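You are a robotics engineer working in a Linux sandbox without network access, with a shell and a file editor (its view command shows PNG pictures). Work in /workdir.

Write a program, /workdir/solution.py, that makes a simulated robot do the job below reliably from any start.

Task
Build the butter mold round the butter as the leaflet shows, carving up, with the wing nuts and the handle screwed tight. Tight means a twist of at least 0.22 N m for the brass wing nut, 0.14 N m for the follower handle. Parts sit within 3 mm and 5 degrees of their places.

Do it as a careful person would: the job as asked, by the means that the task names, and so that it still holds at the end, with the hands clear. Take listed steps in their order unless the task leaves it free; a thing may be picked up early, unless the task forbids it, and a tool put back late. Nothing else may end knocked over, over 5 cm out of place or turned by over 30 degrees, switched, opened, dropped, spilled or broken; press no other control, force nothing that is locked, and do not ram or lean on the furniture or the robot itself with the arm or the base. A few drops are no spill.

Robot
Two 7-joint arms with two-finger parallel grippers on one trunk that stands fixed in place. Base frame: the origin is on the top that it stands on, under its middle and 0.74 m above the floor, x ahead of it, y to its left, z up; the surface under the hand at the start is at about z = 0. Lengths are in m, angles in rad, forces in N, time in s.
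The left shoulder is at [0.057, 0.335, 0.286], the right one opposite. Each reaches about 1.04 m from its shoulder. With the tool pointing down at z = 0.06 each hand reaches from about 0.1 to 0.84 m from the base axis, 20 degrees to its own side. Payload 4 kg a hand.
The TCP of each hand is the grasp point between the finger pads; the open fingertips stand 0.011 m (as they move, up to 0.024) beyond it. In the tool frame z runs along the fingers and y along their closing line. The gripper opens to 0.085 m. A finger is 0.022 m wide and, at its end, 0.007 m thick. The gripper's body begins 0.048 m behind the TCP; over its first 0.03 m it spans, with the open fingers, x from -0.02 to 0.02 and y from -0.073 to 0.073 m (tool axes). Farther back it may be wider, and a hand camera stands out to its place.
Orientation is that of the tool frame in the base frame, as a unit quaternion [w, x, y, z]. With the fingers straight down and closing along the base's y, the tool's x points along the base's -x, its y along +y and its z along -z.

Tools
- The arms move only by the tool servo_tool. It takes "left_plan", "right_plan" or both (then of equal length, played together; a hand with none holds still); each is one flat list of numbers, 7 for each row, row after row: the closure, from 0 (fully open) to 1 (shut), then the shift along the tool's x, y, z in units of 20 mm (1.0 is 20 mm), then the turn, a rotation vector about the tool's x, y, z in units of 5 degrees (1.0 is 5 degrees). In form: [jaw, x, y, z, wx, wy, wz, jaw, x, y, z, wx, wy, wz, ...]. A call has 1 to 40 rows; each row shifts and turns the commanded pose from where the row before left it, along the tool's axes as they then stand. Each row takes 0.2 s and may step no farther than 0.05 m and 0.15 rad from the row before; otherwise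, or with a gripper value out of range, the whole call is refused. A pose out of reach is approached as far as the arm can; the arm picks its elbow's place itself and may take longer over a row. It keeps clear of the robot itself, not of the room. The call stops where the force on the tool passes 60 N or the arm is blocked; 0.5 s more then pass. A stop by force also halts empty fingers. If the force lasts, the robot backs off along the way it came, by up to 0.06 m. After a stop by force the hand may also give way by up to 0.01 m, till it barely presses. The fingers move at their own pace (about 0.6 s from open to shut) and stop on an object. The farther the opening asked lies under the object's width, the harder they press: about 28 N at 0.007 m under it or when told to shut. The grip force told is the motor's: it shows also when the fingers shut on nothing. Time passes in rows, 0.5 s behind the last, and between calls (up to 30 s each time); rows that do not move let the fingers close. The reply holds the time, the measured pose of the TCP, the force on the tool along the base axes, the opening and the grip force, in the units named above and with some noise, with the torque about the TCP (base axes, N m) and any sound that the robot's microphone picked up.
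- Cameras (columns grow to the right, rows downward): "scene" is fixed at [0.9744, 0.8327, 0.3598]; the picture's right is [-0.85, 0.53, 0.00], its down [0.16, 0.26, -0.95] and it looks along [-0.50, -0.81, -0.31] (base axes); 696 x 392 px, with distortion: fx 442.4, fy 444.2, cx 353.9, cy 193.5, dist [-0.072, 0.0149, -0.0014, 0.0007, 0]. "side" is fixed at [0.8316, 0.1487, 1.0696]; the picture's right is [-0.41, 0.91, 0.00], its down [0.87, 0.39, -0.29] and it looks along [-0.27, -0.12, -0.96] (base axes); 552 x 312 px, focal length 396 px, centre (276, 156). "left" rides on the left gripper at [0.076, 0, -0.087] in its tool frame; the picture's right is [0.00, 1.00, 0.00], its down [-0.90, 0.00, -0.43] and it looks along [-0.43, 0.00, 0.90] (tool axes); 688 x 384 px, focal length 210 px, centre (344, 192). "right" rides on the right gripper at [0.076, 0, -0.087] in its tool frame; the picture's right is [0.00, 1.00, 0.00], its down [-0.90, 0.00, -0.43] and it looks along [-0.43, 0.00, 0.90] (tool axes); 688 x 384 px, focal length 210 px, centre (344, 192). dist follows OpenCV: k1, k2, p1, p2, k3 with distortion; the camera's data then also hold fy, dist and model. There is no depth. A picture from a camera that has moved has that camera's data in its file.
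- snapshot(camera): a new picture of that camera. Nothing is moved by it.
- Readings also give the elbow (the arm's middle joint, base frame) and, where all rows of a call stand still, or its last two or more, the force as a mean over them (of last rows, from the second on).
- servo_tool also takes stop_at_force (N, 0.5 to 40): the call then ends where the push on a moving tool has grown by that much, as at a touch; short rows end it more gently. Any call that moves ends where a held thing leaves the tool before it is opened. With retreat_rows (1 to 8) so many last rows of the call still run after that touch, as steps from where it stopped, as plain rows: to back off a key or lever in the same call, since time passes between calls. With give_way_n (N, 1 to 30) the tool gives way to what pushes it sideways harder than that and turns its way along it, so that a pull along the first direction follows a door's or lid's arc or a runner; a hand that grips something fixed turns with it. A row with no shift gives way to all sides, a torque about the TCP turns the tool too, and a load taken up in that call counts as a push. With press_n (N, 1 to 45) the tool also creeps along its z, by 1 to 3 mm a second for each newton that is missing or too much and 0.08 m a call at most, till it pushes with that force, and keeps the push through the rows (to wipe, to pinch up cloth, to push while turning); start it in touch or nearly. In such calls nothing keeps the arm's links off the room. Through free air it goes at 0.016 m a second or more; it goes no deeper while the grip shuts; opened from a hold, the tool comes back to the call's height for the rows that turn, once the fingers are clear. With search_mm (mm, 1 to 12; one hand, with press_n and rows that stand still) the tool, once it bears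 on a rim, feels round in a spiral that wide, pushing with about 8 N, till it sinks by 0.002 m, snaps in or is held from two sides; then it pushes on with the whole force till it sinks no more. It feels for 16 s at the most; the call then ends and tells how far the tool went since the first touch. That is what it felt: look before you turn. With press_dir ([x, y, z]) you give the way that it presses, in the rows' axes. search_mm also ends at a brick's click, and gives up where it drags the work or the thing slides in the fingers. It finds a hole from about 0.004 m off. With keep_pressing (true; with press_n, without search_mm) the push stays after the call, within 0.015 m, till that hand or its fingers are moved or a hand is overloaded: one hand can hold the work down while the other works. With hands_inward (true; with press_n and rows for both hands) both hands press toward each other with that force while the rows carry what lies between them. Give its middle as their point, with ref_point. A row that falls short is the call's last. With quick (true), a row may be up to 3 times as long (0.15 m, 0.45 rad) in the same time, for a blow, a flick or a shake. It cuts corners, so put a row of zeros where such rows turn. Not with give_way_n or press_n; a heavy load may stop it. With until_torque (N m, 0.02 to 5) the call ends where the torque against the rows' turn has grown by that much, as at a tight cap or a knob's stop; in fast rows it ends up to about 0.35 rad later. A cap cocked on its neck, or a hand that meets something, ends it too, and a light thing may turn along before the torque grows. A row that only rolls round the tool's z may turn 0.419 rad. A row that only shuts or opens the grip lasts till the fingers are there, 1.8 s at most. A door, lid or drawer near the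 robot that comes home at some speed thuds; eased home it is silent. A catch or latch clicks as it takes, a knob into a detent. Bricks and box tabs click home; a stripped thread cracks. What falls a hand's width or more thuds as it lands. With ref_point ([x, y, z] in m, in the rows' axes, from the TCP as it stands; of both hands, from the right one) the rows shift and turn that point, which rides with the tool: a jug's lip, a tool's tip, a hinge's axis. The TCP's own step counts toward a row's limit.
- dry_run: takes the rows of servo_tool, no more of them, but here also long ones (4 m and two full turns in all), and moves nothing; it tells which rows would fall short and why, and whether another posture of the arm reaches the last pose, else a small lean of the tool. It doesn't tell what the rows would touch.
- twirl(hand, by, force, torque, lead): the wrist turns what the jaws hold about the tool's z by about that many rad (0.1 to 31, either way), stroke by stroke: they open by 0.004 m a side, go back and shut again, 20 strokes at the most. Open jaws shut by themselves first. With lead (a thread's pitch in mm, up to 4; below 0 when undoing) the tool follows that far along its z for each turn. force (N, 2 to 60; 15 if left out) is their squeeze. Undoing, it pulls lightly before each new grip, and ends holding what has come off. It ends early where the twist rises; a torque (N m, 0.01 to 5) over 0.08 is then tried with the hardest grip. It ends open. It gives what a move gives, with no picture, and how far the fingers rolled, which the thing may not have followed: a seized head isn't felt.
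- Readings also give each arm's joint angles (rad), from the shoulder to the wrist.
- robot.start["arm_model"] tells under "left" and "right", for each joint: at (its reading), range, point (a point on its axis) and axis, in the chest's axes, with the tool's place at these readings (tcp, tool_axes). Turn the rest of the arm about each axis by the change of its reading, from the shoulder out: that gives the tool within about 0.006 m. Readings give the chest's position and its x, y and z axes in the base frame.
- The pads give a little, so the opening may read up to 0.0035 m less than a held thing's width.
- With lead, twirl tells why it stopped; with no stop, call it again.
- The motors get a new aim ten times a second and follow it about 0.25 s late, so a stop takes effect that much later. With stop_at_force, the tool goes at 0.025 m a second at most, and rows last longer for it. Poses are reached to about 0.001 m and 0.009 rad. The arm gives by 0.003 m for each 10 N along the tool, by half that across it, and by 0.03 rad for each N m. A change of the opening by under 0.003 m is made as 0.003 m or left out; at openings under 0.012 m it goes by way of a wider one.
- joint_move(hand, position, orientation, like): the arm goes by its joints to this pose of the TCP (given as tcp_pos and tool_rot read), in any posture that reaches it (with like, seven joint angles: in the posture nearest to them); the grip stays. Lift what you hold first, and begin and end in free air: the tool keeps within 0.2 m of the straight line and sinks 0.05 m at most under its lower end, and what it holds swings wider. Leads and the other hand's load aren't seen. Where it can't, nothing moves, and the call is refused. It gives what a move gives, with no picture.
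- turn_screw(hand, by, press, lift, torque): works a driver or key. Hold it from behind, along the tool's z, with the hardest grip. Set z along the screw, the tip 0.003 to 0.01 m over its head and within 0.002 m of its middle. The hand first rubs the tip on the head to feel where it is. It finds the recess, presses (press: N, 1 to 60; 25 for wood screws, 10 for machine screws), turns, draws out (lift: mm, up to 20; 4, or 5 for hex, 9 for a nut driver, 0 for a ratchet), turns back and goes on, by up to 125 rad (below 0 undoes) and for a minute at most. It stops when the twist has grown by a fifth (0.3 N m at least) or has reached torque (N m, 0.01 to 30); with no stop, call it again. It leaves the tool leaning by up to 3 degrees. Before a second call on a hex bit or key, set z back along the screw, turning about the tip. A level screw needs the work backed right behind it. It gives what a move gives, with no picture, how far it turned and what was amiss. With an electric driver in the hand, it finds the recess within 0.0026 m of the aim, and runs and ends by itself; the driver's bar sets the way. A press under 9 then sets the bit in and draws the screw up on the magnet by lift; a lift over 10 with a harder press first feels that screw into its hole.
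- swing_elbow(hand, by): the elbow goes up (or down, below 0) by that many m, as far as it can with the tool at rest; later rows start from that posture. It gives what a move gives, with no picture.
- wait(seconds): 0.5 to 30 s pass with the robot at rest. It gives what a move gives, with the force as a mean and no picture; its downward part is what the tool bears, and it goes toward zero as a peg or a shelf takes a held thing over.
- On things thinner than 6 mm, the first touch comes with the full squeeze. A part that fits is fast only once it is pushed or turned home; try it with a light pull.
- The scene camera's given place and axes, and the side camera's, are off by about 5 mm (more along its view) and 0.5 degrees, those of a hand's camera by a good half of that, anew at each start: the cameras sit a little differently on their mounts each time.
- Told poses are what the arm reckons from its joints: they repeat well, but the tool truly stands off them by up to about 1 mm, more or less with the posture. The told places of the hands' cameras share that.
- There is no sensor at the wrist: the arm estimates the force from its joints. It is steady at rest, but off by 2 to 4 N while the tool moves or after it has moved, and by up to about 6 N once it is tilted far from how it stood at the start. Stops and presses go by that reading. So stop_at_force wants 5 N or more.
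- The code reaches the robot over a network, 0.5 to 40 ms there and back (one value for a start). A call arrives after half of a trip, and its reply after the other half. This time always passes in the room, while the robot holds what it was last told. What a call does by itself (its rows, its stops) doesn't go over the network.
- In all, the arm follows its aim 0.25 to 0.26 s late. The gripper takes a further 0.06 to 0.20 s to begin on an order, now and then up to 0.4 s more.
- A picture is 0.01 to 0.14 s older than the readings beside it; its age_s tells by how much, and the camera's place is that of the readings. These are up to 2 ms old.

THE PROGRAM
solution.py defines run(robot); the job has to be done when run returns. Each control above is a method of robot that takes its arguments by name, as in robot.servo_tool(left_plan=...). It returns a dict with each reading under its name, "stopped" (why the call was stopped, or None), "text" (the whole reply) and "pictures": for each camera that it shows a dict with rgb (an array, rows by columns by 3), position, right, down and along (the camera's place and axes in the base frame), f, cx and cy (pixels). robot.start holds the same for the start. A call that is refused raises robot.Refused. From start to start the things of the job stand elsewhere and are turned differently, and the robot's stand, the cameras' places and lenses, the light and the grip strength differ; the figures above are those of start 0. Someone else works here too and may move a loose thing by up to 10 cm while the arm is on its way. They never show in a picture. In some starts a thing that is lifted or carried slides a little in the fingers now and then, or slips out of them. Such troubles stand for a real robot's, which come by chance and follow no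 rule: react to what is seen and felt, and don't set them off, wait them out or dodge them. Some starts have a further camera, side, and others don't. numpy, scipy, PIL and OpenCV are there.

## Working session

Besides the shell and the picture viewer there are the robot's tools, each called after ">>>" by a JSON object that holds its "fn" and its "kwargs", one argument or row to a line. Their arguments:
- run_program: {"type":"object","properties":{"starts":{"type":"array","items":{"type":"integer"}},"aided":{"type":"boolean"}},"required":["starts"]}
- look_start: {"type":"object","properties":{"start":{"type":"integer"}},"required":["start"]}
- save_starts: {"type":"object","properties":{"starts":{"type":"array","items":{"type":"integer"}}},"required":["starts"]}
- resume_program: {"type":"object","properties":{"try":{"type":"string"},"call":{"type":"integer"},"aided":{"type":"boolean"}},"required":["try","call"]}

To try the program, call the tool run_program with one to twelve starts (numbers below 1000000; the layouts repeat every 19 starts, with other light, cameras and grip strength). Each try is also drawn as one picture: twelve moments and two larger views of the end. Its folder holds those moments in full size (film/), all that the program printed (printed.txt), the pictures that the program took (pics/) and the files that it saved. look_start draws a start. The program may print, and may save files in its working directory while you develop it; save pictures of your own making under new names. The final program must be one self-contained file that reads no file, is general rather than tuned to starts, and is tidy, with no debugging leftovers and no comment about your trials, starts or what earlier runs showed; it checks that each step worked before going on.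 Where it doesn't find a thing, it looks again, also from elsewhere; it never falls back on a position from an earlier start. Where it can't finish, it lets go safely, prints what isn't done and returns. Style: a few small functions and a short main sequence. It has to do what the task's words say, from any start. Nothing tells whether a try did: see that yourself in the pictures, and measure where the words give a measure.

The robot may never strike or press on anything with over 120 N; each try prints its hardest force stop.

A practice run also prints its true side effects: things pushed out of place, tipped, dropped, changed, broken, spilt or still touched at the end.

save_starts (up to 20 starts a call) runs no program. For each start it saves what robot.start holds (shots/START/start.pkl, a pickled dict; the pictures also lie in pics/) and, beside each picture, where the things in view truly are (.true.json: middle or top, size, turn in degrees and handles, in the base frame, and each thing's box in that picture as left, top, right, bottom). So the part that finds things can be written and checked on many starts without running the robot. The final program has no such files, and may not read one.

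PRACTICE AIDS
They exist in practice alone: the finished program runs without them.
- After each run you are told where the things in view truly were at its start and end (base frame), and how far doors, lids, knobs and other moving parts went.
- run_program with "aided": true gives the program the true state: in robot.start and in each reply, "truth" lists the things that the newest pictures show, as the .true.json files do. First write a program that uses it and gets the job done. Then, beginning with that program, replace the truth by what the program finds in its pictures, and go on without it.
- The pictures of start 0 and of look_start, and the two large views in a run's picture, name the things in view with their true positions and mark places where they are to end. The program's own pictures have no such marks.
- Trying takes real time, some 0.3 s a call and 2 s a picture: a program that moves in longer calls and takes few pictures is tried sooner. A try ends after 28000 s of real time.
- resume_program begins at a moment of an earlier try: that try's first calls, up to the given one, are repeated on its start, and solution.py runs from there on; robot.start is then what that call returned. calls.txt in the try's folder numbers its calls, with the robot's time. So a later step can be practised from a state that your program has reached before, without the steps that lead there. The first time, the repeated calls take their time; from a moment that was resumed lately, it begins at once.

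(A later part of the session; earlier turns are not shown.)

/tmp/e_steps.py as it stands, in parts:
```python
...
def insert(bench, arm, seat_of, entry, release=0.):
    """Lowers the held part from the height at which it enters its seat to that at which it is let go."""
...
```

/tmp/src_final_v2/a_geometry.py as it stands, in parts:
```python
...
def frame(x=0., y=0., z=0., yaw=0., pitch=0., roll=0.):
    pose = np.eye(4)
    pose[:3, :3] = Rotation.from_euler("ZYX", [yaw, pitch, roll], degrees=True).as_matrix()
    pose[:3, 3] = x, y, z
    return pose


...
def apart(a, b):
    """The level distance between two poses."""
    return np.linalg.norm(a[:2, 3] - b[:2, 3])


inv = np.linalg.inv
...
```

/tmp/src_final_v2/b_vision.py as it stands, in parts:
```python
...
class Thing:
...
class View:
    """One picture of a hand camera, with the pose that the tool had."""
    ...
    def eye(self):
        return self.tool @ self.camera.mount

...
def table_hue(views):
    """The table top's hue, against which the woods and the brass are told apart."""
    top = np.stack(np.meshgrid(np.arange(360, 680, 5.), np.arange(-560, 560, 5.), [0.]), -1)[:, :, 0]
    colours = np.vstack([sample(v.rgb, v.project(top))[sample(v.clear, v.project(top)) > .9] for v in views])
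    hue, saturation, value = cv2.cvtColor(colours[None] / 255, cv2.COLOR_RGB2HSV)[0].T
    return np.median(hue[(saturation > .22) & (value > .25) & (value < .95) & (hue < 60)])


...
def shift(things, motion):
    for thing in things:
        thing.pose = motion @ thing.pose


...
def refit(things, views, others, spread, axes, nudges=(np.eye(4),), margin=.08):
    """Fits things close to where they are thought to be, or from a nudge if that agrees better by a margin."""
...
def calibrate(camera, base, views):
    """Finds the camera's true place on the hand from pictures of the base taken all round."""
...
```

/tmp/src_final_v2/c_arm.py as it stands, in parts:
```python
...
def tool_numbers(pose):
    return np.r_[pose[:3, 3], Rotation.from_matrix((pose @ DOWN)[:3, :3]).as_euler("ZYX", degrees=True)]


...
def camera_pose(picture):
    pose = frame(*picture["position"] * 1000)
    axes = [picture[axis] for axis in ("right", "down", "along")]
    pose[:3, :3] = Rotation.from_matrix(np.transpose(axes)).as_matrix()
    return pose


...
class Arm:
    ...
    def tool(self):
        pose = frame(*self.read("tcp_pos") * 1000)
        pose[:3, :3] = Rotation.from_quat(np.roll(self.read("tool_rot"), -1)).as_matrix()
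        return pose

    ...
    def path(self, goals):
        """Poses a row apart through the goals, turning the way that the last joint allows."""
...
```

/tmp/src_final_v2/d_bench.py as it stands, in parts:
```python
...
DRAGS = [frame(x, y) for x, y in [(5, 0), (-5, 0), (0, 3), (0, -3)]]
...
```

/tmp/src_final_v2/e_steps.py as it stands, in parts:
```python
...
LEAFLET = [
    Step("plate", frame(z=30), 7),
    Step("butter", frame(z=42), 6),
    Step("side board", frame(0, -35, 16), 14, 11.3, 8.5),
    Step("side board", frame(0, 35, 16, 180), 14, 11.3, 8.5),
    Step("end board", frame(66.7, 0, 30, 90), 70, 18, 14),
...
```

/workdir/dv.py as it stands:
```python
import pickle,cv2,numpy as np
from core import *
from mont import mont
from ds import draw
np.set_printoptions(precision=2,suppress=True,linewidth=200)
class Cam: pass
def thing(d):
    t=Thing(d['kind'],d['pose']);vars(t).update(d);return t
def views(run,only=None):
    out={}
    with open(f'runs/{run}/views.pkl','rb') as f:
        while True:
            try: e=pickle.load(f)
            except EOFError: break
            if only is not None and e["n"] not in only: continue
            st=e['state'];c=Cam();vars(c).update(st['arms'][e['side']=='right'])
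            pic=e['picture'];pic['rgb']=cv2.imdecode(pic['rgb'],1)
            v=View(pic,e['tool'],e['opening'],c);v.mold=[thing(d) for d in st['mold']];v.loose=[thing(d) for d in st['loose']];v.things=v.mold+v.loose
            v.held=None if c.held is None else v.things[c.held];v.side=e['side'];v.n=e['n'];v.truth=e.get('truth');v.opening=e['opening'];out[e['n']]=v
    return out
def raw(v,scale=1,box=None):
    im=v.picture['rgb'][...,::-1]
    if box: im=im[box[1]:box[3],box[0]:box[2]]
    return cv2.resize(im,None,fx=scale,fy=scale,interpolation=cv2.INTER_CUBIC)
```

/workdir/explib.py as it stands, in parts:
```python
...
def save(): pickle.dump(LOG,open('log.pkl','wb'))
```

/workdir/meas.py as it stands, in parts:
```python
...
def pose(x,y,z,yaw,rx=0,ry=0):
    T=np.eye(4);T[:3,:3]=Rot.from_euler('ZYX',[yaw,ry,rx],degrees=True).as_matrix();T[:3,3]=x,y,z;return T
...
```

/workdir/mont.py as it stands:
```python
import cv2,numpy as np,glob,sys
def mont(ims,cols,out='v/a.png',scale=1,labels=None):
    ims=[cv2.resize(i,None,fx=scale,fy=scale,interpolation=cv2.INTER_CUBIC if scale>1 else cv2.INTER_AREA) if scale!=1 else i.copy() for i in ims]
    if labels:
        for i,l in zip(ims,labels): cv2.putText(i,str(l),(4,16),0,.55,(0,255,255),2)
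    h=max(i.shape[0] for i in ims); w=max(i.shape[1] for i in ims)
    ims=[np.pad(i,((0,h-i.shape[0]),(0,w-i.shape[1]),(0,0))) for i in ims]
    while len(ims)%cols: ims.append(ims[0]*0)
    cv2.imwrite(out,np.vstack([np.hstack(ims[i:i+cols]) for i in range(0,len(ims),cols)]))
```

```bash
cd /workdir; md5sum solution.py
cat > /tmp/t.py <<'E'
import numpy as np
# order: base, plate, butter, side, end, yoke, side, end, yoke, follower, nut, nut, handle  (x, y, z, yaw)
D={
412:"459 -11 62 113;459 -11 36 113;460 -11 68 114;427 -24 58 -67;487 -71 65 -157;427 65 100 114;491 3 58 113;434 51 65 -157;492 -86 100 -68;459 -10 107 112;426 65 126 0;492 -87 126 0;459 -10 137 0",
413:"463 45 62 -120;463 46 36 59;463 45 68 60;433 63 58 -120;430 -13 65 150;422 -27 100 60;493 28 58 60;497 102 65 150;505 117 100 61;463 45 107 59;504 117 126 0;421 -27 126 0;463 45 137 0",
414:"468 31 62 57;468 30 36 57;468 32 68 -123;439 50 58 -123;431 -24 65 146;515 101 100 57;498 12 58 57;505 87 65 147;424 -38 100 57;469 31 107 56;514 100 126 0;423 -39 126 0;469 31 137 0",
415:"548 3 62 -178;549 3 36 -178;549 3 68 3;547 38 58 -178;482 1 65 92;632 7 100 4;550 -32 58 2;615 7 65 92;466 -1 100 4;549 3 107 -178;631 6 126 0;465 -1 126 0;549 3 137 0",
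416:"488 -76 62 25;488 -76 36 -155;487 -75 68 -155;474 -45 58 -155;428 -105 65 115;563 -41 100 26;504 -108 58 25;548 -47 65 116;414 -112 100 -154;489 -76 107 24;563 -41 126 0;413 -112 126 0;489 -76 137 0",
417:"428 45 62 170;429 44 36 170;430 46 68 -11;423 11 58 -10;494 33 65 80;347 59 100 -9;434 80 58 170;362 60 65 79;510 31 100 -9;426 46 107 169;347 59 126 0;510 30 126 0;426 46 137 0",
418:"467 -9 62 -111;467 -9 36 69;468 -9 68 68;500 -21 58 69;444 -71 65 159;496 69 100 69;434 4 58 -111;491 54 65 159;437 -86 100 69;468 -8 107 68;497 68 126 0;437 -87 126 0;468 -8 137 0",
420:"428 -70 62 24;428 -71 36 -156;429 -71 68 -156;442 -102 58 24;367 -98 65 114;503 -37 100 24;413 -38 58 -156;489 -44 65 113;353 -104 100 25;429 -70 107 23;504 -36 126 0;352 -104 126 0;429 -70 137 0",
421:"473 6 62 154;473 6 36 154;474 5 68 154;457 -25 58 -26;533 -24 65 64;397 42 100 -25;487 38 58 154;412 38 65 -117;547 -29 100 -25;471 7 107 154;398 42 126 0;548 -30 126 0;471 7 137 0",
422:"429 -43 62 -34;429 -43 36 -35;429 -43 68 -34;409 -71 58 -34;485 -80 65 55;361 4 100 -33;449 -14 58 146;374 -5 65 -125;497 -89 100 146;429 -43 107 145;361 4 126 0;498 -90 126 0;429 -43 137 0",
423:"468 -61 62 79;469 -61 36 -101;469 -60 68 -101;434 -54 58 -101;456 -126 65 169;485 21 100 80;503 -67 58 79;481 5 65 169;453 -143 100 -101;468 -62 107 78;484 20 126 0;452 -142 126 0;468 -62 137 0"}
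N='plate butter side end yoke side end yoke follower nut nut handle'.split()
S=dict(plate=(0,0,36,0),butter=(0,0,68,0),side=(0,35,58,0),end=(66.7,0,65,90),yoke=(83,0,100,0),follower=(0,0,107,0),nut=(83,0,126,None),handle=(0,0,137,None))
for k,s in D.items():
    a=np.array([r.split() for r in s.split(';')],float);b=a[0];t=np.radians(b[3]);R=np.array([[np.cos(t),np.sin(t)],[-np.sin(t),np.cos(t)]]);o=[]
    for n,p in zip(N,a[1:]):
        q=abs(R@(p[:2]-b[:2]));d=np.linalg.norm(np.r_[q,p[2]]-S[n][:3]);y=0 if S[n][3] is None else abs((p[3]-b[3]-S[n][3]+90)%180-90);o.append((d,y,n))
    print(k,'worst %.1f mm (%s)'%(max(o)[0],max(o)[2]),'worst turn',max(x[1] for x in o))
E
python /tmp/t.py; ls runs/046_start419/pics | grep png | awk -F_ '$1>560' | head -60 | tr '\n' ' '
```

```text
29efa4a3cd90f1d3ae94a93ea85ae1a4  solution.py
412 worst 2.4 mm (end) worst turn 1.0
413 worst 1.0 mm (end) worst turn 1.0
414 worst 1.8 mm (yoke) worst turn 1.0
415 worst 1.7 mm (end) worst turn 2.0
416 worst 1.5 mm (yoke) worst turn 1.0
417 worst 3.4 mm (end) worst turn 1.0
418 worst 1.4 mm (follower) worst turn 1.0
420 worst 1.4 mm (butter) worst turn 1.0
421 worst 3.0 mm (end) worst turn 1.0
422 worst 1.1 mm (side) worst turn 1.0
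423 worst 1.4 mm (butter) worst turn 1.0
1002_right.png 599_left.png 602_left.png 611_left.png 620_left.png 630_left.png 633_left.png 636_left.png 639_left.png 642_left.png 649_left.png 653_left.png 660_left.png 663_left.png 666_left.png 669_left.png 672_left.png 675_left.png 678_left.png 681_left.png 685_left.png 688_left.png 691_left.png 694_left.png 698_right.png 701_right.png 704_right.png 707_right.png 712_left.png 715_left.png 718_left.png 721_left.png 724_left.png 727_left.png 730_left.png 733_left.png 736_left.png 741_right.png 744_right.png 747_right.png 750_right.png 754_left.png 757_left.png 760_left.png 763_left.png 766_left.png 770_left.png 773_left.png 776_left.png 779_left.png 783_right.png 786_right.png 789_right.png 792_right.png 796_left.png 799_left.png 802_left.png 806_left.png 809_left.png 812_left.png 
```

View /workdir/runs/046_start419/film.png

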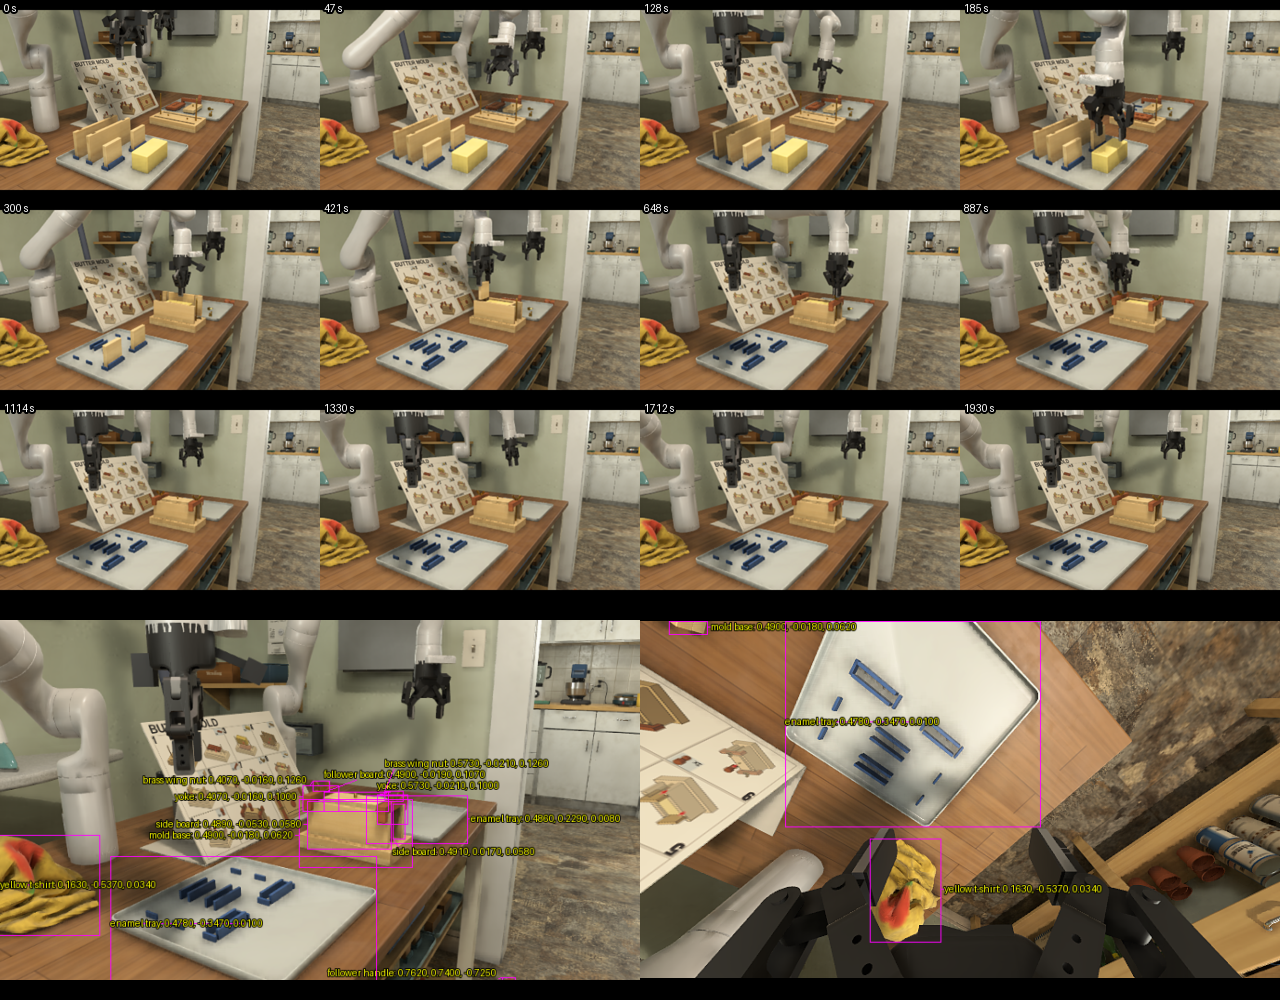

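```bash
cd /workdir; cat > h_run.py <<'E'
import sys; sys.path.insert(0,'/workdir')
from dv import *
import json,glob,os
from PIL import Image
m=np.eye(4); m[:3,3]=76,0,-87; m[:3,:3]=Rotation.from_matrix(np.transpose([[0,1,0],[-.9,0,-.43],[-.43,0,.9]])).as_matrix()
def load(run):
    cams={}; VS=[]
    for s in ('left','right'): c=cams[s]=Cam(); c.mount=c.told_mount=m
    for f in sorted((f for f in glob.glob(f'runs/{run}/pics/*.png')),key=lambda f:int(os.path.basename(f).split('_')[0])):
        n,s=os.path.basename(f)[:-4].split('_')
        if int(n)==0 or s not in cams: continue
        j=json.load(open(f[:-4]+'.json')); p={k:np.array(v) if isinstance(v,list) else v for k,v in j.items()}; p['rgb']=np.array(Image.open(f).convert('RGB'))
        v=View(p,camera_pose(p)@inv(m),50,cams[s]); v.clear=v.clear*View(p,v.tool,85,cams[s]).clear; v.n=int(n); v.side=s; VS.append(v)
    return cams,VS
def setup(run,b):
    cams,VS=load(run)
    for s,c in cams.items(): c.table_hue=table_hue([v for v in VS[:8] if v.side==s])
    for s,vs in (('right',VS[8:12]),('left',VS[12:16])):
        base=Thing('base',frame(b[0],b[1],0,b[2])); calibrate(cams[s],base,vs)
    return cams,VS,base
E
cat > /tmp/t.py <<'E'
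from h_run import *
from multiprocessing import Pool
def one(a):
    cv2.setNumThreads(1)
    k,b,e=a; cams,VS,base=setup(f'046_start{k}',b); out=[]
    base.pose=frame(e[0],e[1],0,e[2])
    def parts(n):
        mold=[Thing('base',base.pose.copy())]
        for st in LEAFLET[:n]:
            if not st.thread: mold.append(Thing(st.kind,base.pose@st.seat))
        return mold
    def meas(vs,n):
        mold=parts(n); rig=[t for t in mold if t.kind in('base','side board')]
        s=refit(rig,vs,mold,(2,2,.3,.02,.02,2),mold[0].pose,DRAGS); mv=mold[0].pose@inv(base.pose)
        shift([t for t in mold if t not in rig],mv); r=f'{[v.n for v in vs]} {vs[0].side} {s:.2f}'
        for t in mold:
            if t.kind in('end board','follower'):
                seat=t.pose.copy(); sc=refit([t],vs,mold,(4,1,.15,.1,.1,1) if t.kind!='follower' else (2,1,.5,.1,.1,1),seat,[frame(x) for x in(0,1.5,-1.5,3,-3,4.5,-4.5)],0)
                o=(inv(mold[0].pose)@t.pose)[:2,3]-(inv(mold[0].pose)@seat)[:2,3]; r+=f' | {t.kind[:3]} {o.round(1)} {sc:.2f}'
        return r
    out.append(f'== {k}'); out.append(meas(VS[-4:],12))
    near=[v for v in VS[-34:-4] if apart(v.tool,base.pose)<100 and v.tool[2,3]<230]
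    for v in near: out.append(meas([v],8)+f' tool {(inv(base.pose)@v.tool)[:3,3].round()}')
    return '\n'.join(out)
with Pool(3) as p:
    for r in p.map(one,[(417,(426,45,170),(428,45,170)),(421,(479,4,155),(473,6,154)),(412,(458,-10,114),(459,-11,113))]): print(r)
E
cp /tmp/t.py /tmp/t_end.py; OMP_NUM_THREADS=1 PYTHONPATH=/workdir timeout 400 python /tmp/t_end.py; nproc
```

```text
2Traceback (most recent call last):
  File "/tmp/t_end.py", line 1, in <module>
    from h_run import *
  File "/workdir/h_run.py", line 2, in <module>
    from dv import *
  File "/workdir/dv.py", line 1, in <module>
    import pickle,cv2,numpy as np
ModuleNotFoundError: No module named 'cv2'
```

```bash
cd /workdir; cat > /tmp/t.py <<'E'
from PIL import Image, ImageDraw
names=['630_left','633_left','636_left','639_left','642_left','649_left','653_left','660_left','663_left']
W=Image.new('RGB',(688*3,384*3))
for i,n in enumerate(names):
    im=Image.open(f'runs/046_start419/pics/{n}.png').convert('RGB')
    ImageDraw.Draw(im).text((5,5),n,fill=(255,0,0))
    W.paste(im,((i%3)*688,(i//3)*384))
W.save('v/a.png')
E
python /tmp/t.py
```

```text
(no output)
```

View /workdir/v/a.png

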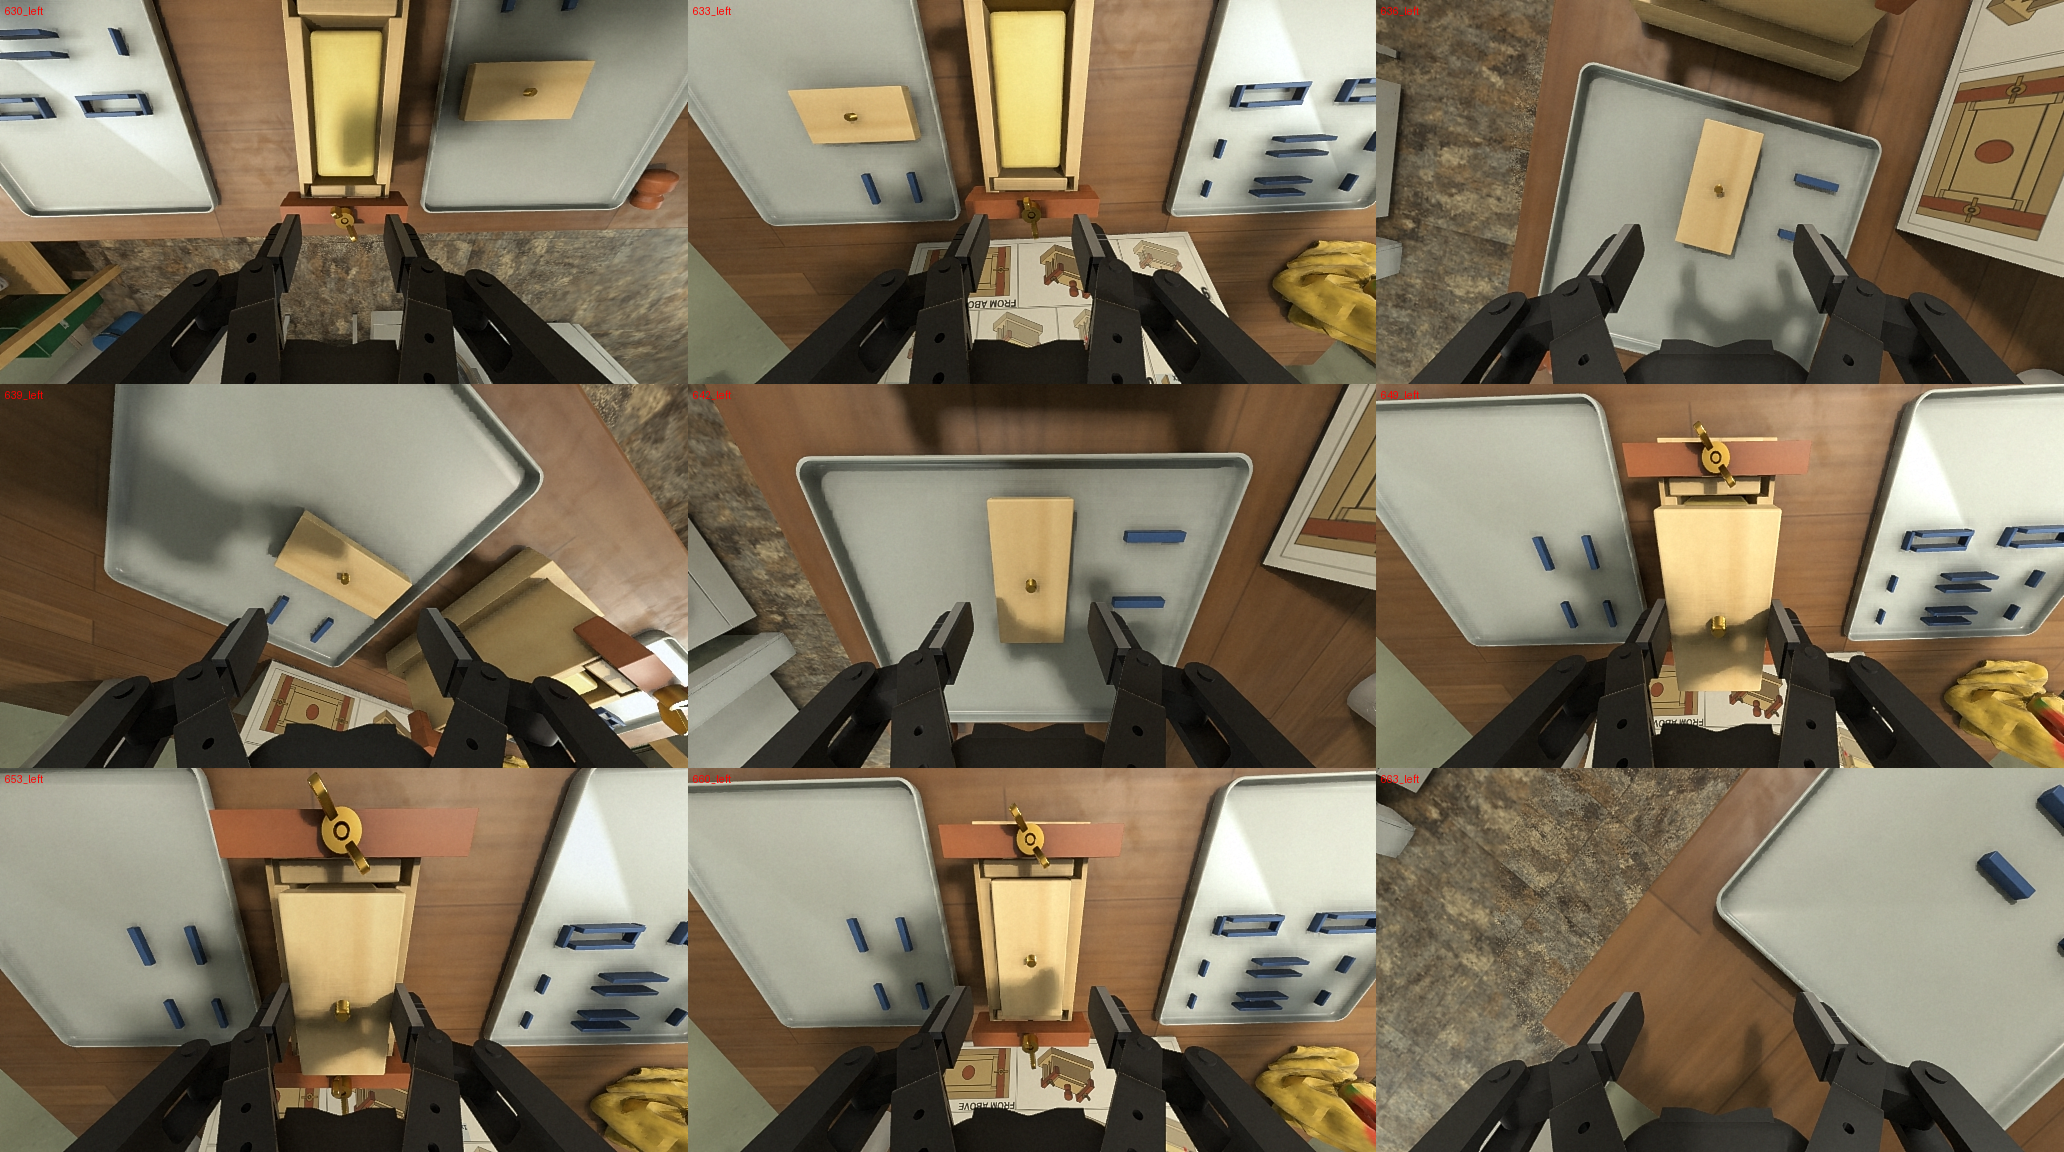

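```bash
cd /workdir; sed -i '1i import sys; sys.path.insert(0,"/workdir")' /tmp/t_end.py; sed -i 's/Pool(3)/Pool(2)/' /tmp/t_end.py; time OMP_NUM_THREADS=1 timeout 400 python /tmp/t_end.py
```

```text
== 417
[805, 808, 812, 815] left 0.76 | end [0.8 4.9] 0.72 | end [-0.2  0.3] 0.74 | fol [ 2.4 -0.2] 0.74
[528] left 0.87 | end [-1.6 -1.1] 0.71 | end [ 0.2 -4.8] 0.78 tool [-83.  -2. 186.]
[627] left 0.69 | end [-1.2 -1.1] 0.93 | end [ 0.5 -0.4] 0.86 tool [-84.  -1. 206.]
[630] left 0.81 | end [-1.6 -1.1] 1.00 | end [ 0.3 -2.4] 0.69 tool [ 65.  -1. 184.]
[640] left 0.82 | end [-1.4 -1.2] 1.00 | end [0.1 0.6] 0.93 tool [ 56.  -0. 190.]
[649] left 0.78 | end [-1.1 -1.3] 1.00 | end [-0.3  0.6] 0.85 tool [ 57.  -0. 190.]
[653] right 0.86 | end [ 0.1 -2.2] 0.81 | end [0.9 0.6] 0.87 tool [-69.  -1. 187.]
[671] left 0.36 | end [ 0.3 -0.1] 0.18 | end [0.7 0.7] 0.83 tool [ -1.  -2. 179.]
[674] left 0.57 | end [-0.  -1.2] 0.11 | end [1.9 0.7] 0.79 tool [ -2.   0. 139.]
[682] left 0.69 | end [ 1.9 -1.2] 0.69 | end [0.8 0.8] 0.83 tool [ -1.  -1. 180.]
[740] left 0.69 | end [1.8 7.2] 0.60 | end [0.2 0.8] 0.58 tool [  1.  -3. 205.]
[802] left 0.74 | end [ 0.3 -0.3] 0.52 | end [-1.7  0.7] 0.52 tool [  2.   1. 221.]
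== 421
[725, 728, 731, 734] left 0.79 | end [ 1.1 -2.5] 0.68 | end [0.4 1. ] 0.73 | fol [ 2.7 -0.2] 0.67
[354] left 0.85 | end [-0.4 -4.8] 0.77 | end [-0.1  0.4] 0.82 tool [ 77.   2. 171.]
[453] left 0.79 | end [-5.8 -3. ] 0.84 | end [-0.3  1.1] 0.61 tool [ 76.  -0. 204.]
[492] left 0.74 | end [-3.7 -0.2] 0.91 | end [1.  0.7] 0.59 tool [-91.  -1. 185.]
[584] left 0.84 | end [ 0. -0.] 0.00 | end [-0.3  1.3] 0.71 tool [-91.  -1. 206.]
[587] left 0.86 | end [-0.1 -0.2] 0.97 | end [-0.2  0.6] 0.57 tool [ 59.   0. 185.]
[591] right 0.85 | end [0. 0.] 0.00 | end [-0.1  0.3] 0.80 tool [-75.  -1. 185.]
[609] left 0.26 | end [0.6 0.3] 0.10 | end [-2.8  2.5] 0.37 tool [ -9.  -1. 176.]
[612] left 0.34 | end [ 0.  -0.8] 0.02 | end [0.1 0.6] 0.54 tool [ -8.   0. 140.]
[620] left 0.69 | end [-0.4 -0.3] 0.59 | end [0.4 0.4] 0.65 tool [ -8.   1. 179.]
[658] left 0.57 | end [ 2.2 -2.4] 0.38 | end [0.9 2.6] 0.54 tool [ -7.  -1. 203.]
[661] left 0.56 | end [-4.5  3.8] 0.65 | end [-1.3  5. ] 0.45 tool [ -4.  -1. 182.]
[721] left 0.55 | end [ 0.8 -2. ] 0.77 | end [1.  1.1] 0.72 tool [  3.   1. 220.]
== 412
[731, 734, 737, 740] left 0.80 | end [-0.  -1.3] 0.66 | end [-0.5 -1.2] 0.77 | fol [ 0.7 -0.3] 0.73
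[362] left 0.69 | end [0.3 0.3] 0.76 | end [0. 0.] 0.00 tool [ 85.   1. 173.]
[461] left 0.85 | end [-0.3 -1.4] 0.80 | end [ 0.1 -3.7] 0.62 tool [ 84.   2. 206.]
[500] left 0.73 | end [-0.7 -1.2] 0.85 | end [0.3 0.3] 0.78 tool [-82.  -1. 183.]
[593] left 0.74 | end [ 0.1 -1. ] 0.80 | end [ 0.8 -0.5] 0.87 tool [-83.  -2. 203.]
[597] left 0.90 | end [-0.8 -1.5] 0.97 | end [-0.1 -0.7] 0.82 tool [ 66.  -1. 184.]
[601] right 0.72 | end [0. 0.] 0.00 | end [ 2.4 -0.8] 0.85 tool [-65.  -2. 187.]
[618] left 0.23 | end [0.2 0.1] 0.24 | end [ 3.4 -3.3] 0.92 tool [ -0.   0. 178.]
[621] left 0.54 | end [ 0.  -1.7] 0.00 | end [ 1.1 -0.7] 0.78 tool [ -0.  -2. 139.]
[631] left 0.78 | end [-5.  -2.6] 0.70 | end [ 0.  -0.8] 0.92 tool [ -0.  -0. 178.]
[668] left 0.73 | end [-0.2 -1.4] 0.78 | end [-3.4 -3.9] 0.62 tool [  2.  -1. 204.]
[671] left 0.69 | end [-0.1 -1.5] 0.74 | end [-1.4 -4. ] 0.49 tool [  3.  -1. 183.]
[727] left 0.79 | end [ 4.  -4.8] 0.56 | end [-0.3 -0.7] 0.78 tool [  2.   0. 222.]
real	1m0.401s
user	1m27.421s
sys	0m3.404s
```

```bash
cd /workdir; cat > /tmp/t.py <<'E'
from h_run import *
ims=[]
for k,ns in ((417,(740,)),(421,(658,661)),(412,(668,671)),(422,None),(413,None)):
    cams,VS=load(f'046_start{k}'); vs=VS[-7:-4]
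    for v in vs: print(k,v.n,tool_numbers(v.tool).round(1))
    ims.append(raw(VS[-6],2,(224,130,464,384)))
mont(ims,5)
E
OMP_NUM_THREADS=1 timeout 200 python - < /tmp/t.py; for r in runs/038_start30*; do echo $r; awk '/STEP 12/{f=1} f' $r/log.txt | grep "held\|lowered\|searched\|pick gap" | tail -5 | cut -c1-110; done; for r in runs/038_start30[0-3]; do awk '/STEP 9/{f=1} /STEP 11/{f=0} f' $r/log.txt | grep "held\|searched" | cut -c1-110; done
```

```text
417 733 [580.7 198.3 102.7  79.6  -0.1  -0. ]
417 740 [ 427.5   47.6  205.4 -108.     0.1   -0.5]
417 802 [ 426.3   44.8  220.7 -133.1    0.2   -0.5]
421 658 [ 480.1    3.5  202.8 -108.    -0.1    0.2]
421 661 [ 477.2    4.7  182.1 -108.    -0.1    0.2]
421 721 [469.7   6.7 219.9  69.7   0.2  -0.3]
412 668 [ 459.7   -9.   203.5 -110.2   -0.4    0.3]
412 671 [ 458.8   -8.2  183.3 -110.8   -0.4    0.3]
412 727 [458.   -9.2 221.6  62.9   0.9  -0.1]
422 667 [579.2 138.6 102.9  65.9  -0.   -0.1]
422 674 [ 430.9  -42.4  202.8 -115.5    0.     0.1]
422 733 [429.8 -43.9 220.2  62.5   0.3   0. ]
413 674 [636.5 258.5 103.   71.9  -1.   -0.7]
413 682 [ 461.6   46.3  204.3 -105.8   -0.    -0. ]
413 750 [462.   44.4 220.6  73.3   0.2  -0.1]
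runs/038_start300
599 1029 pick gap -0.58 [-0.25 -0.03  0.58  0.19 -0.07 -0.  ]
619 1069 pick gap -0.3 [ 0.39 -0.6   0.13  0.2  -0.08 -0.2 ]
639 1111 pick gap -0.52 [ 0.72  0.76  0.52 -0.11 -0.24 -0.07]
644 1121 held [ 0.18 -0.   -0.34  0.    0.11  0.  ] 0.91 31.7
648 1128 lowered 6.05 1.09 [-2.5  3.1  3.3]
runs/038_start301
597 1031 pick gap -0.48 [ 0.44 -0.05  0.31  0.07 -0.08  0.19]
617 1075 pick gap -0.29 [ 0.59 -0.09  0.29 -0.05  0.11  0.06]
622 1086 held [ 0.05  0.02 -0.37 -0.    0.04  0.  ] 0.9 31.5
625 1091 held [ 0.16  0.   -0.   -0.    0.03  0.  ] 0.82 31.5
629 1098 lowered 7.62 2.42 [-1.3  2.3  1.5]
runs/038_start302
623 1106 pick gap -0.43 [ 0.25 -0.6   0.4  -0.21  0.23  0.07]
643 1148 pick gap -0.76 [0.14 0.25 0.76 0.03 0.49 0.14]
648 1158 held [ 0.01  0.01 -0.45 -0.    0.14  0.  ] 0.89 31.7
651 1164 lowered 6.48 1.47 [-0.5  0.5  1.5]
runs/038_start303
618 1062 pick gap -0.43 [-0.12 -0.22  0.46  0.41 -0.01 -0.27]
638 1097 pick gap -0.44 [-0.08  0.55  0.54  0.4  -0.01  0.24]
658 1142 pick gap -0.17 [ 0.63 -0.23  0.17 -0.01  0.26 -0.03]
663 1153 held [ 0.02 -0.01 -0.23  0.    0.01 -0.  ] 0.87 31.5
665 1158 lowered 6.11 0.91 [-0.8 -1.5  1. ]
runs/038_start304
686 1254 pick gap -0.75 [-0.09  0.51  0.9  -0.11  0.02  0.13]
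706 1298 pick gap -0.81 [ 0.58 -0.31  0.81  0.3  -0.09 -0.08]
711 1308 held [ 0.39  0.05  0.06 -0.    0.02  0.  ] 0.87 31.6
714 1313 held [ 0.16  0.04 -0.29 -0.    0.05  0.  ] 0.8 31.6
716 1318 lowered 6.73 1.53 [-0.3 -1.3  4.2]
runs/038_start305
644 1177 pick gap 0.02 [-0.26 -0.28  0.12  0.18 -0.07 -0.24]
664 1219 pick gap -0.39 [0.02 0.5  0.39 0.08 0.06 0.14]
669 1229 held [-0.17 -0.03 -0.55  0.    0.07 -0.  ] 0.97 31.6
672 1235 held [ 0.06 -0.02 -0.23  0.    0.02 -0.  ] 0.81 31.6
676 1241 lowered 6.86 1.66 [-0.5  0.6  2.7]
runs/038_start306
596 1057 pick gap -1.17 [-0.1   0.14  1.4  -0.02 -0.21  0.26]
616 1100 pick gap -1.21 [0.06 0.53 1.21 0.01 0.26 0.2 ]
621 1110 held [-0.2   0.03 -0.09 -0.    0.02  0.  ] 0.84 31.7
625 1117 lowered 6.75 1.55 [1.1 2.1 2.8]
runs/038_start307
602 1035 pick gap 0.03 [-0.03 -0.08 -0.02 -0.04 -0.41  0.02]
622 1079 pick gap -0.76 [-0.25 -0.24  0.76 -0.04  0.13  0.04]
627 1089 held [ 1.15  0.63 -3.54 -0.06  0.36  0.01] 0.93 32.0
631 1096 lowered 5.81 0.61 [-0.5 -1.4  0.1]
320 558 held [-0. -0. -0.  0.  0. -0.] 0.01 4.1
458 789 held [0.06 0.   0.06 0.   0.   0.  ] 0.12 4.1
309 531 held [ 0. -0. -0. -0. -0. -0.] 0.0 4.2
437 760 held [ 0.01 -0.01 -0.   -0.    0.   -0.  ] 0.01 4.2
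307 536 held [ 0.01 -0.   -0.    0.    0.   -0.  ] 0.01 4.0
458 797 held [ 0.01 -0.    0.    0.    0.   -0.  ] 0.02 4.0
312 545 held [-0. -0.  0. -0. -0.  0.] 0.0 3.9
475 822 held [-0.01 -0.    0.   -0.    0.   -0.  ] 0.02 3.9
```

View /workdir/v/a.png

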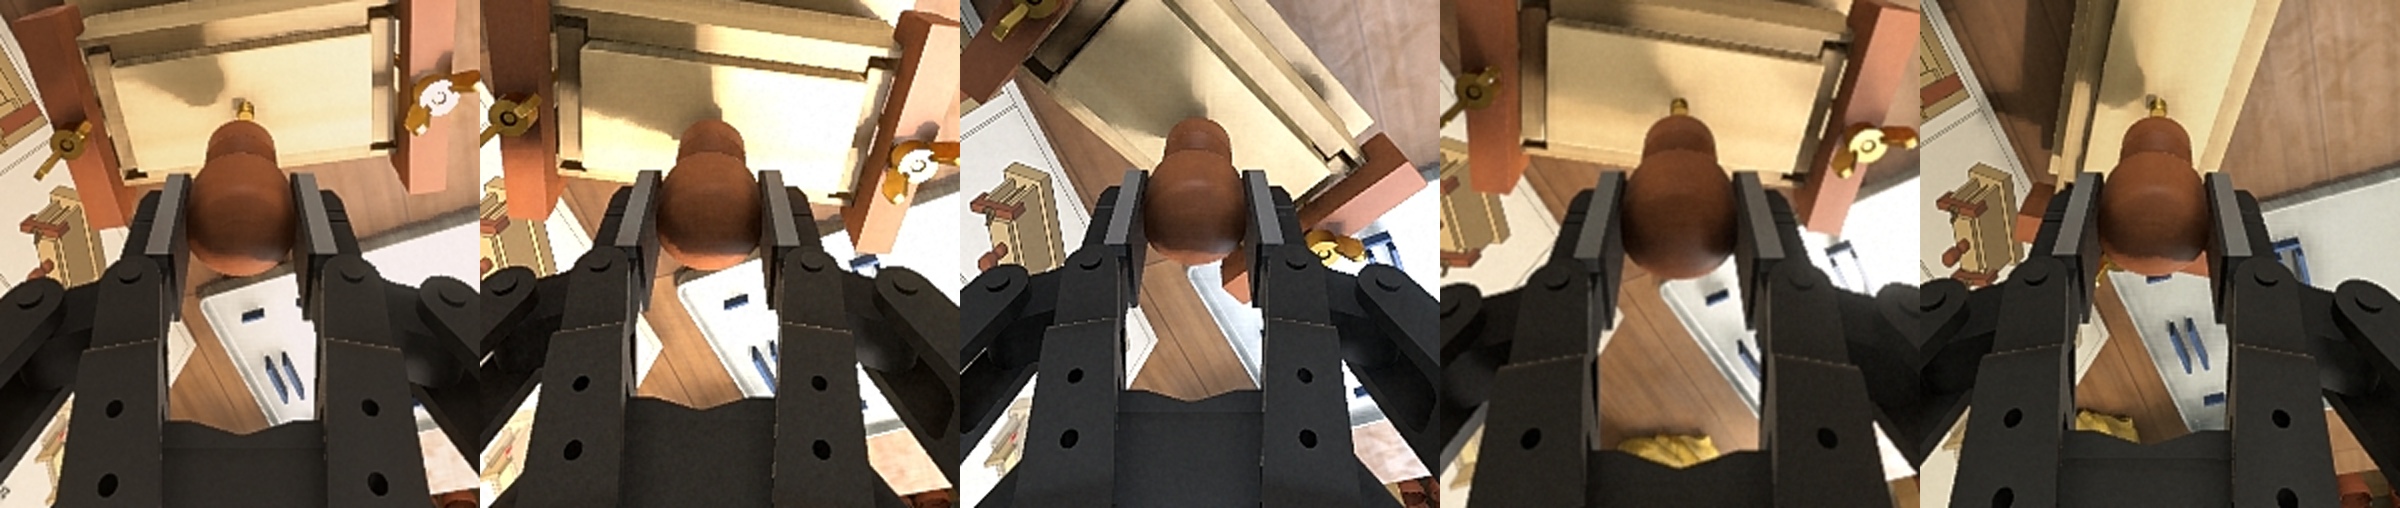

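```bash
cd /workdir; cat > /tmp/t.py <<'E'
import glob,json,os,numpy as np
for r in sorted(glob.glob('runs/04[46]_start4*')):
    L=[l.split() for l in open(r+'/calls.txt')]; L=[l for l in L if l and l[0].isdigit()]
    s=[(int(L[i][0]),round(float(L[i][1])-float(L[i-1][1]),1)) for i in range(1,len(L)-1) if L[i][3]=='wait' and L[i+1][3]!='snapshot']
    snaps=[i for i,l in enumerate(L) if l[3]=='snapshot']
    a,b=snaps[-6],snaps[-5]
    P=sorted(glob.glob(r+'/pics/*.json'),key=lambda f:int(os.path.basename(f).split('_')[0]))
    from h_run import camera_pose,inv,m
    T=[(camera_pose({k:np.array(v) for k,v in json.load(open(f)).items()})@inv(m))[:3,3] for f in P[-7:-4]]
    print(r[5:],len(L),'searches',s,'| moved',(T[2]-T[1])[:2].round(1),'h',T[1][2].round(),'prev',(T[1]-T[0])[:2].round(1) if T[0][2]>150 else '', '| n',b-a,[round(float(L[i+1][1])-float(L[i][1]),1) for i in range(a,a+8)])
E
OMP_NUM_THREADS=1 timeout 200 python - < /tmp/t.py
```

```text
044_start400 739 searches [] | moved [ 0.9 -1.9] h 203.0 prev  | n 73 [4.5, 1.0, 0.8, 1.1, 1.8, 1.9, 3.3, 1.5]
044_start401 690 searches [] | moved [-1.4 -1.4] h 204.0 prev  | n 56 [4.2, 1.0, 1.0, 0.8, 1.2, 1.8, 2.2, 3.2]
044_start402 734 searches [] | moved [-0.3 -1.3] h 184.0 prev [0.9 0.1] | n 57 [3.8, 1.2, 1.1, 1.8, 2.3, 3.1, 1.5, 1.8]
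044_start403 755 searches [] | moved [-1.8 -0.4] h 205.0 prev  | n 58 [4.4, 0.8, 1.1, 2.0, 2.2, 3.1, 1.5, 1.8]
044_start404 751 searches [(513, 1.0), (686, 1.0)] | moved [-6.1 -3.3] h 185.0 prev [-0.8 -1.7] | n 58 [3.3, 1.0, 1.0, 1.1, 17.1, 1.0, 1.1, 1.8]
044_start405 661 searches [] | moved [37.6 -1.9] h 221.0 prev [19.2 78.8] | n 3 [2.8, 1.0, 0.1, 2.7, 1.1, 0.0, 35.6, 1.0]
044_start406 774 searches [] | moved [-2.5 -0.9] h 204.0 prev  | n 65 [4.0, 1.0, 0.9, 1.1, 1.9, 2.3, 3.3, 1.5]
044_start407 479 searches [] | moved [ 17.  -24.3] h 71.0 prev  | n 3 [5.0, 1.0, 0.0, 2.0, 1.7, 4.7, 1.0, 0.0]
044_start408 693 searches [] | moved [-0.2 -1. ] h 183.0 prev [-1.   1.1] | n 60 [3.6, 1.0, 1.0, 0.9, 1.1, 1.8, 2.2, 3.1]
044_start409 820 searches [(4, 1.0)] | moved [-3.1 -0.8] h 205.0 prev  | n 55 [3.9, 1.0, 1.0, 0.9, 1.1, 1.8, 2.1, 3.3]
044_start410 935 searches [] | moved [1.1 0.2] h 204.0 prev  | n 63 [4.4, 1.0, 1.0, 1.3, 1.2, 2.0, 2.2, 3.4]
044_start411 714 searches [] | moved [ 0.7 -0.9] h 203.0 prev  | n 51 [4.3, 0.8, 1.1, 1.8, 2.2, 3.2, 1.5, 1.8]
046_start412 687 searches [] | moved [-0.8 -1.1] h 183.0 prev [-0.9  0.8] | n 55 [4.1, 1.0, 1.0, 1.1, 1.1, 1.9, 1.8, 2.2]
046_start413 710 searches [] | moved [ 0.5 -1.9] h 204.0 prev  | n 67 [4.5, 1.0, 1.0, 0.8, 1.1, 1.8, 1.8, 2.2]
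046_start414 721 searches [] | moved [ 0.5 -1.8] h 204.0 prev  | n 59 [4.7, 1.0, 0.8, 1.1, 1.9, 2.1, 3.3, 1.3]
046_start415 712 searches [] | moved [-0.6 -1.7] h 205.0 prev  | n 61 [4.9, 1.0, 1.0, 0.8, 1.1, 2.2, 2.3, 2.3]
046_start416 767 searches [] | moved [-0.8 -1.3] h 203.0 prev  | n 68 [4.6, 1.0, 1.0, 0.8, 1.2, 2.2, 2.3, 2.3]
046_start417 760 searches [] | moved [-1.3 -2.9] h 205.0 prev  | n 61 [5.0, 1.0, 1.1, 0.7, 1.1, 1.9, 2.2, 2.2]
046_start418 855 searches [] | moved [-0.4 -2.5] h 205.0 prev  | n 66 [4.4, 1.0, 0.9, 1.1, 1.9, 2.2, 3.3, 1.5]
046_start419 943 searches [] | moved [-149.4   -0.1] h 210.0 prev [   0.6 -249.7] | n 3 [1.8, 1.0, 0.0, 3.1, 1.5, 1.0, 0.0, 1.8]
046_start420 778 searches [(353, 1.0)] | moved [ 1.7 -1.3] h 202.0 prev  | n 66 [4.4, 1.0, 1.0, 0.8, 1.2, 1.8, 2.1, 3.3]
046_start421 681 searches [(615, 1.0)] | moved [-7.5  2.1] h 182.0 prev [-2.8  1.2] | n 59 [4.2, 1.0, 1.0, 0.9, 17.3, 1.0, 1.1, 1.8]
046_start422 692 searches [(314, 1.0), (445, 1.0)] | moved [-1.1 -1.5] h 203.0 prev  | n 57 [4.9, 1.0, 1.0, 0.8, 1.1, 1.8, 1.8, 3.8]
046_start423 818 searches [] | moved [ 0.3 -0.6] h 204.0 prev  | n 64 [4.4, 0.9, 1.0, 0.8, 1.1, 1.8, 2.0, 3.1]
```

```bash
cd /workdir; for r in runs/0[23]*_start*; do [ -f $r/log.txt ] && awk -v r=$r '/STEP 12/{f=1} /STEP 13/{f=0} f&&/lowered/{printf "%s ", $4} f&&/searched/{printf "<%s %s> ", r, $0}' $r/log.txt; done; echo; stat -c '%y %n' x_405.py runs/045_start405/{log.txt,film.png,calls.log} runs/046_start4{12,15,16,19,20,23}/film.png | cut -c12-19,36-; stat -c '%w' runs/045_start405/calls.log; tail -22 runs/046_start417/calls.txt | head -12; grep -n "hand_shape\|finger" src/b_vision.py | head -3
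```

```text
6.76 6.67 6.18 6.5 5.68 7.61 7.77 6.4 6.66 5.79 5.45 7.74 7.37 6.78 6.13 -0.48 2.51 -0.59 0.22 10.08 9.78 9.08 3.72 3.72 3.72 -0.38 5.82 5.93 7.21 7.38 7.27 5.97 7.86 6.05 7.62 6.48 6.11 6.73 6.86 6.75 5.81 
11:23:46 x_405.py
12:12:56 runs/045_start405/log.txt
00:00:00 runs/045_start405/film.png
12:13:05 runs/045_start405/calls.log
00:00:00 runs/046_start412/film.png
00:00:00 runs/046_start415/film.png
00:00:00 runs/046_start416/film.png
00:00:00 runs/046_start419/film.png
00:00:00 runs/046_start420/film.png
00:00:00 runs/046_start423/film.png
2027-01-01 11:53:09.277363404 +0000
739 1294.6 s servo_tool
740 1295.8 s servo_tool
741 1296.9 s servo_tool
742 1298.0 s servo_tool
743 1299.2 s servo_tool
744 1300.7 s servo_tool
745 1302.4 s servo_tool
746 1303.4 s wait
747 1303.5 s snapshot
748 1313.0 s servo_tool
749 1314.0 s wait
750 1314.0 s snapshot
35:def finger_reach(opening):
36:    """How far the fingertips stand beyond the TCP: they move on an arc as they close."""
41:    """Pads, finger backs, links and palm in the tool frame."""
```

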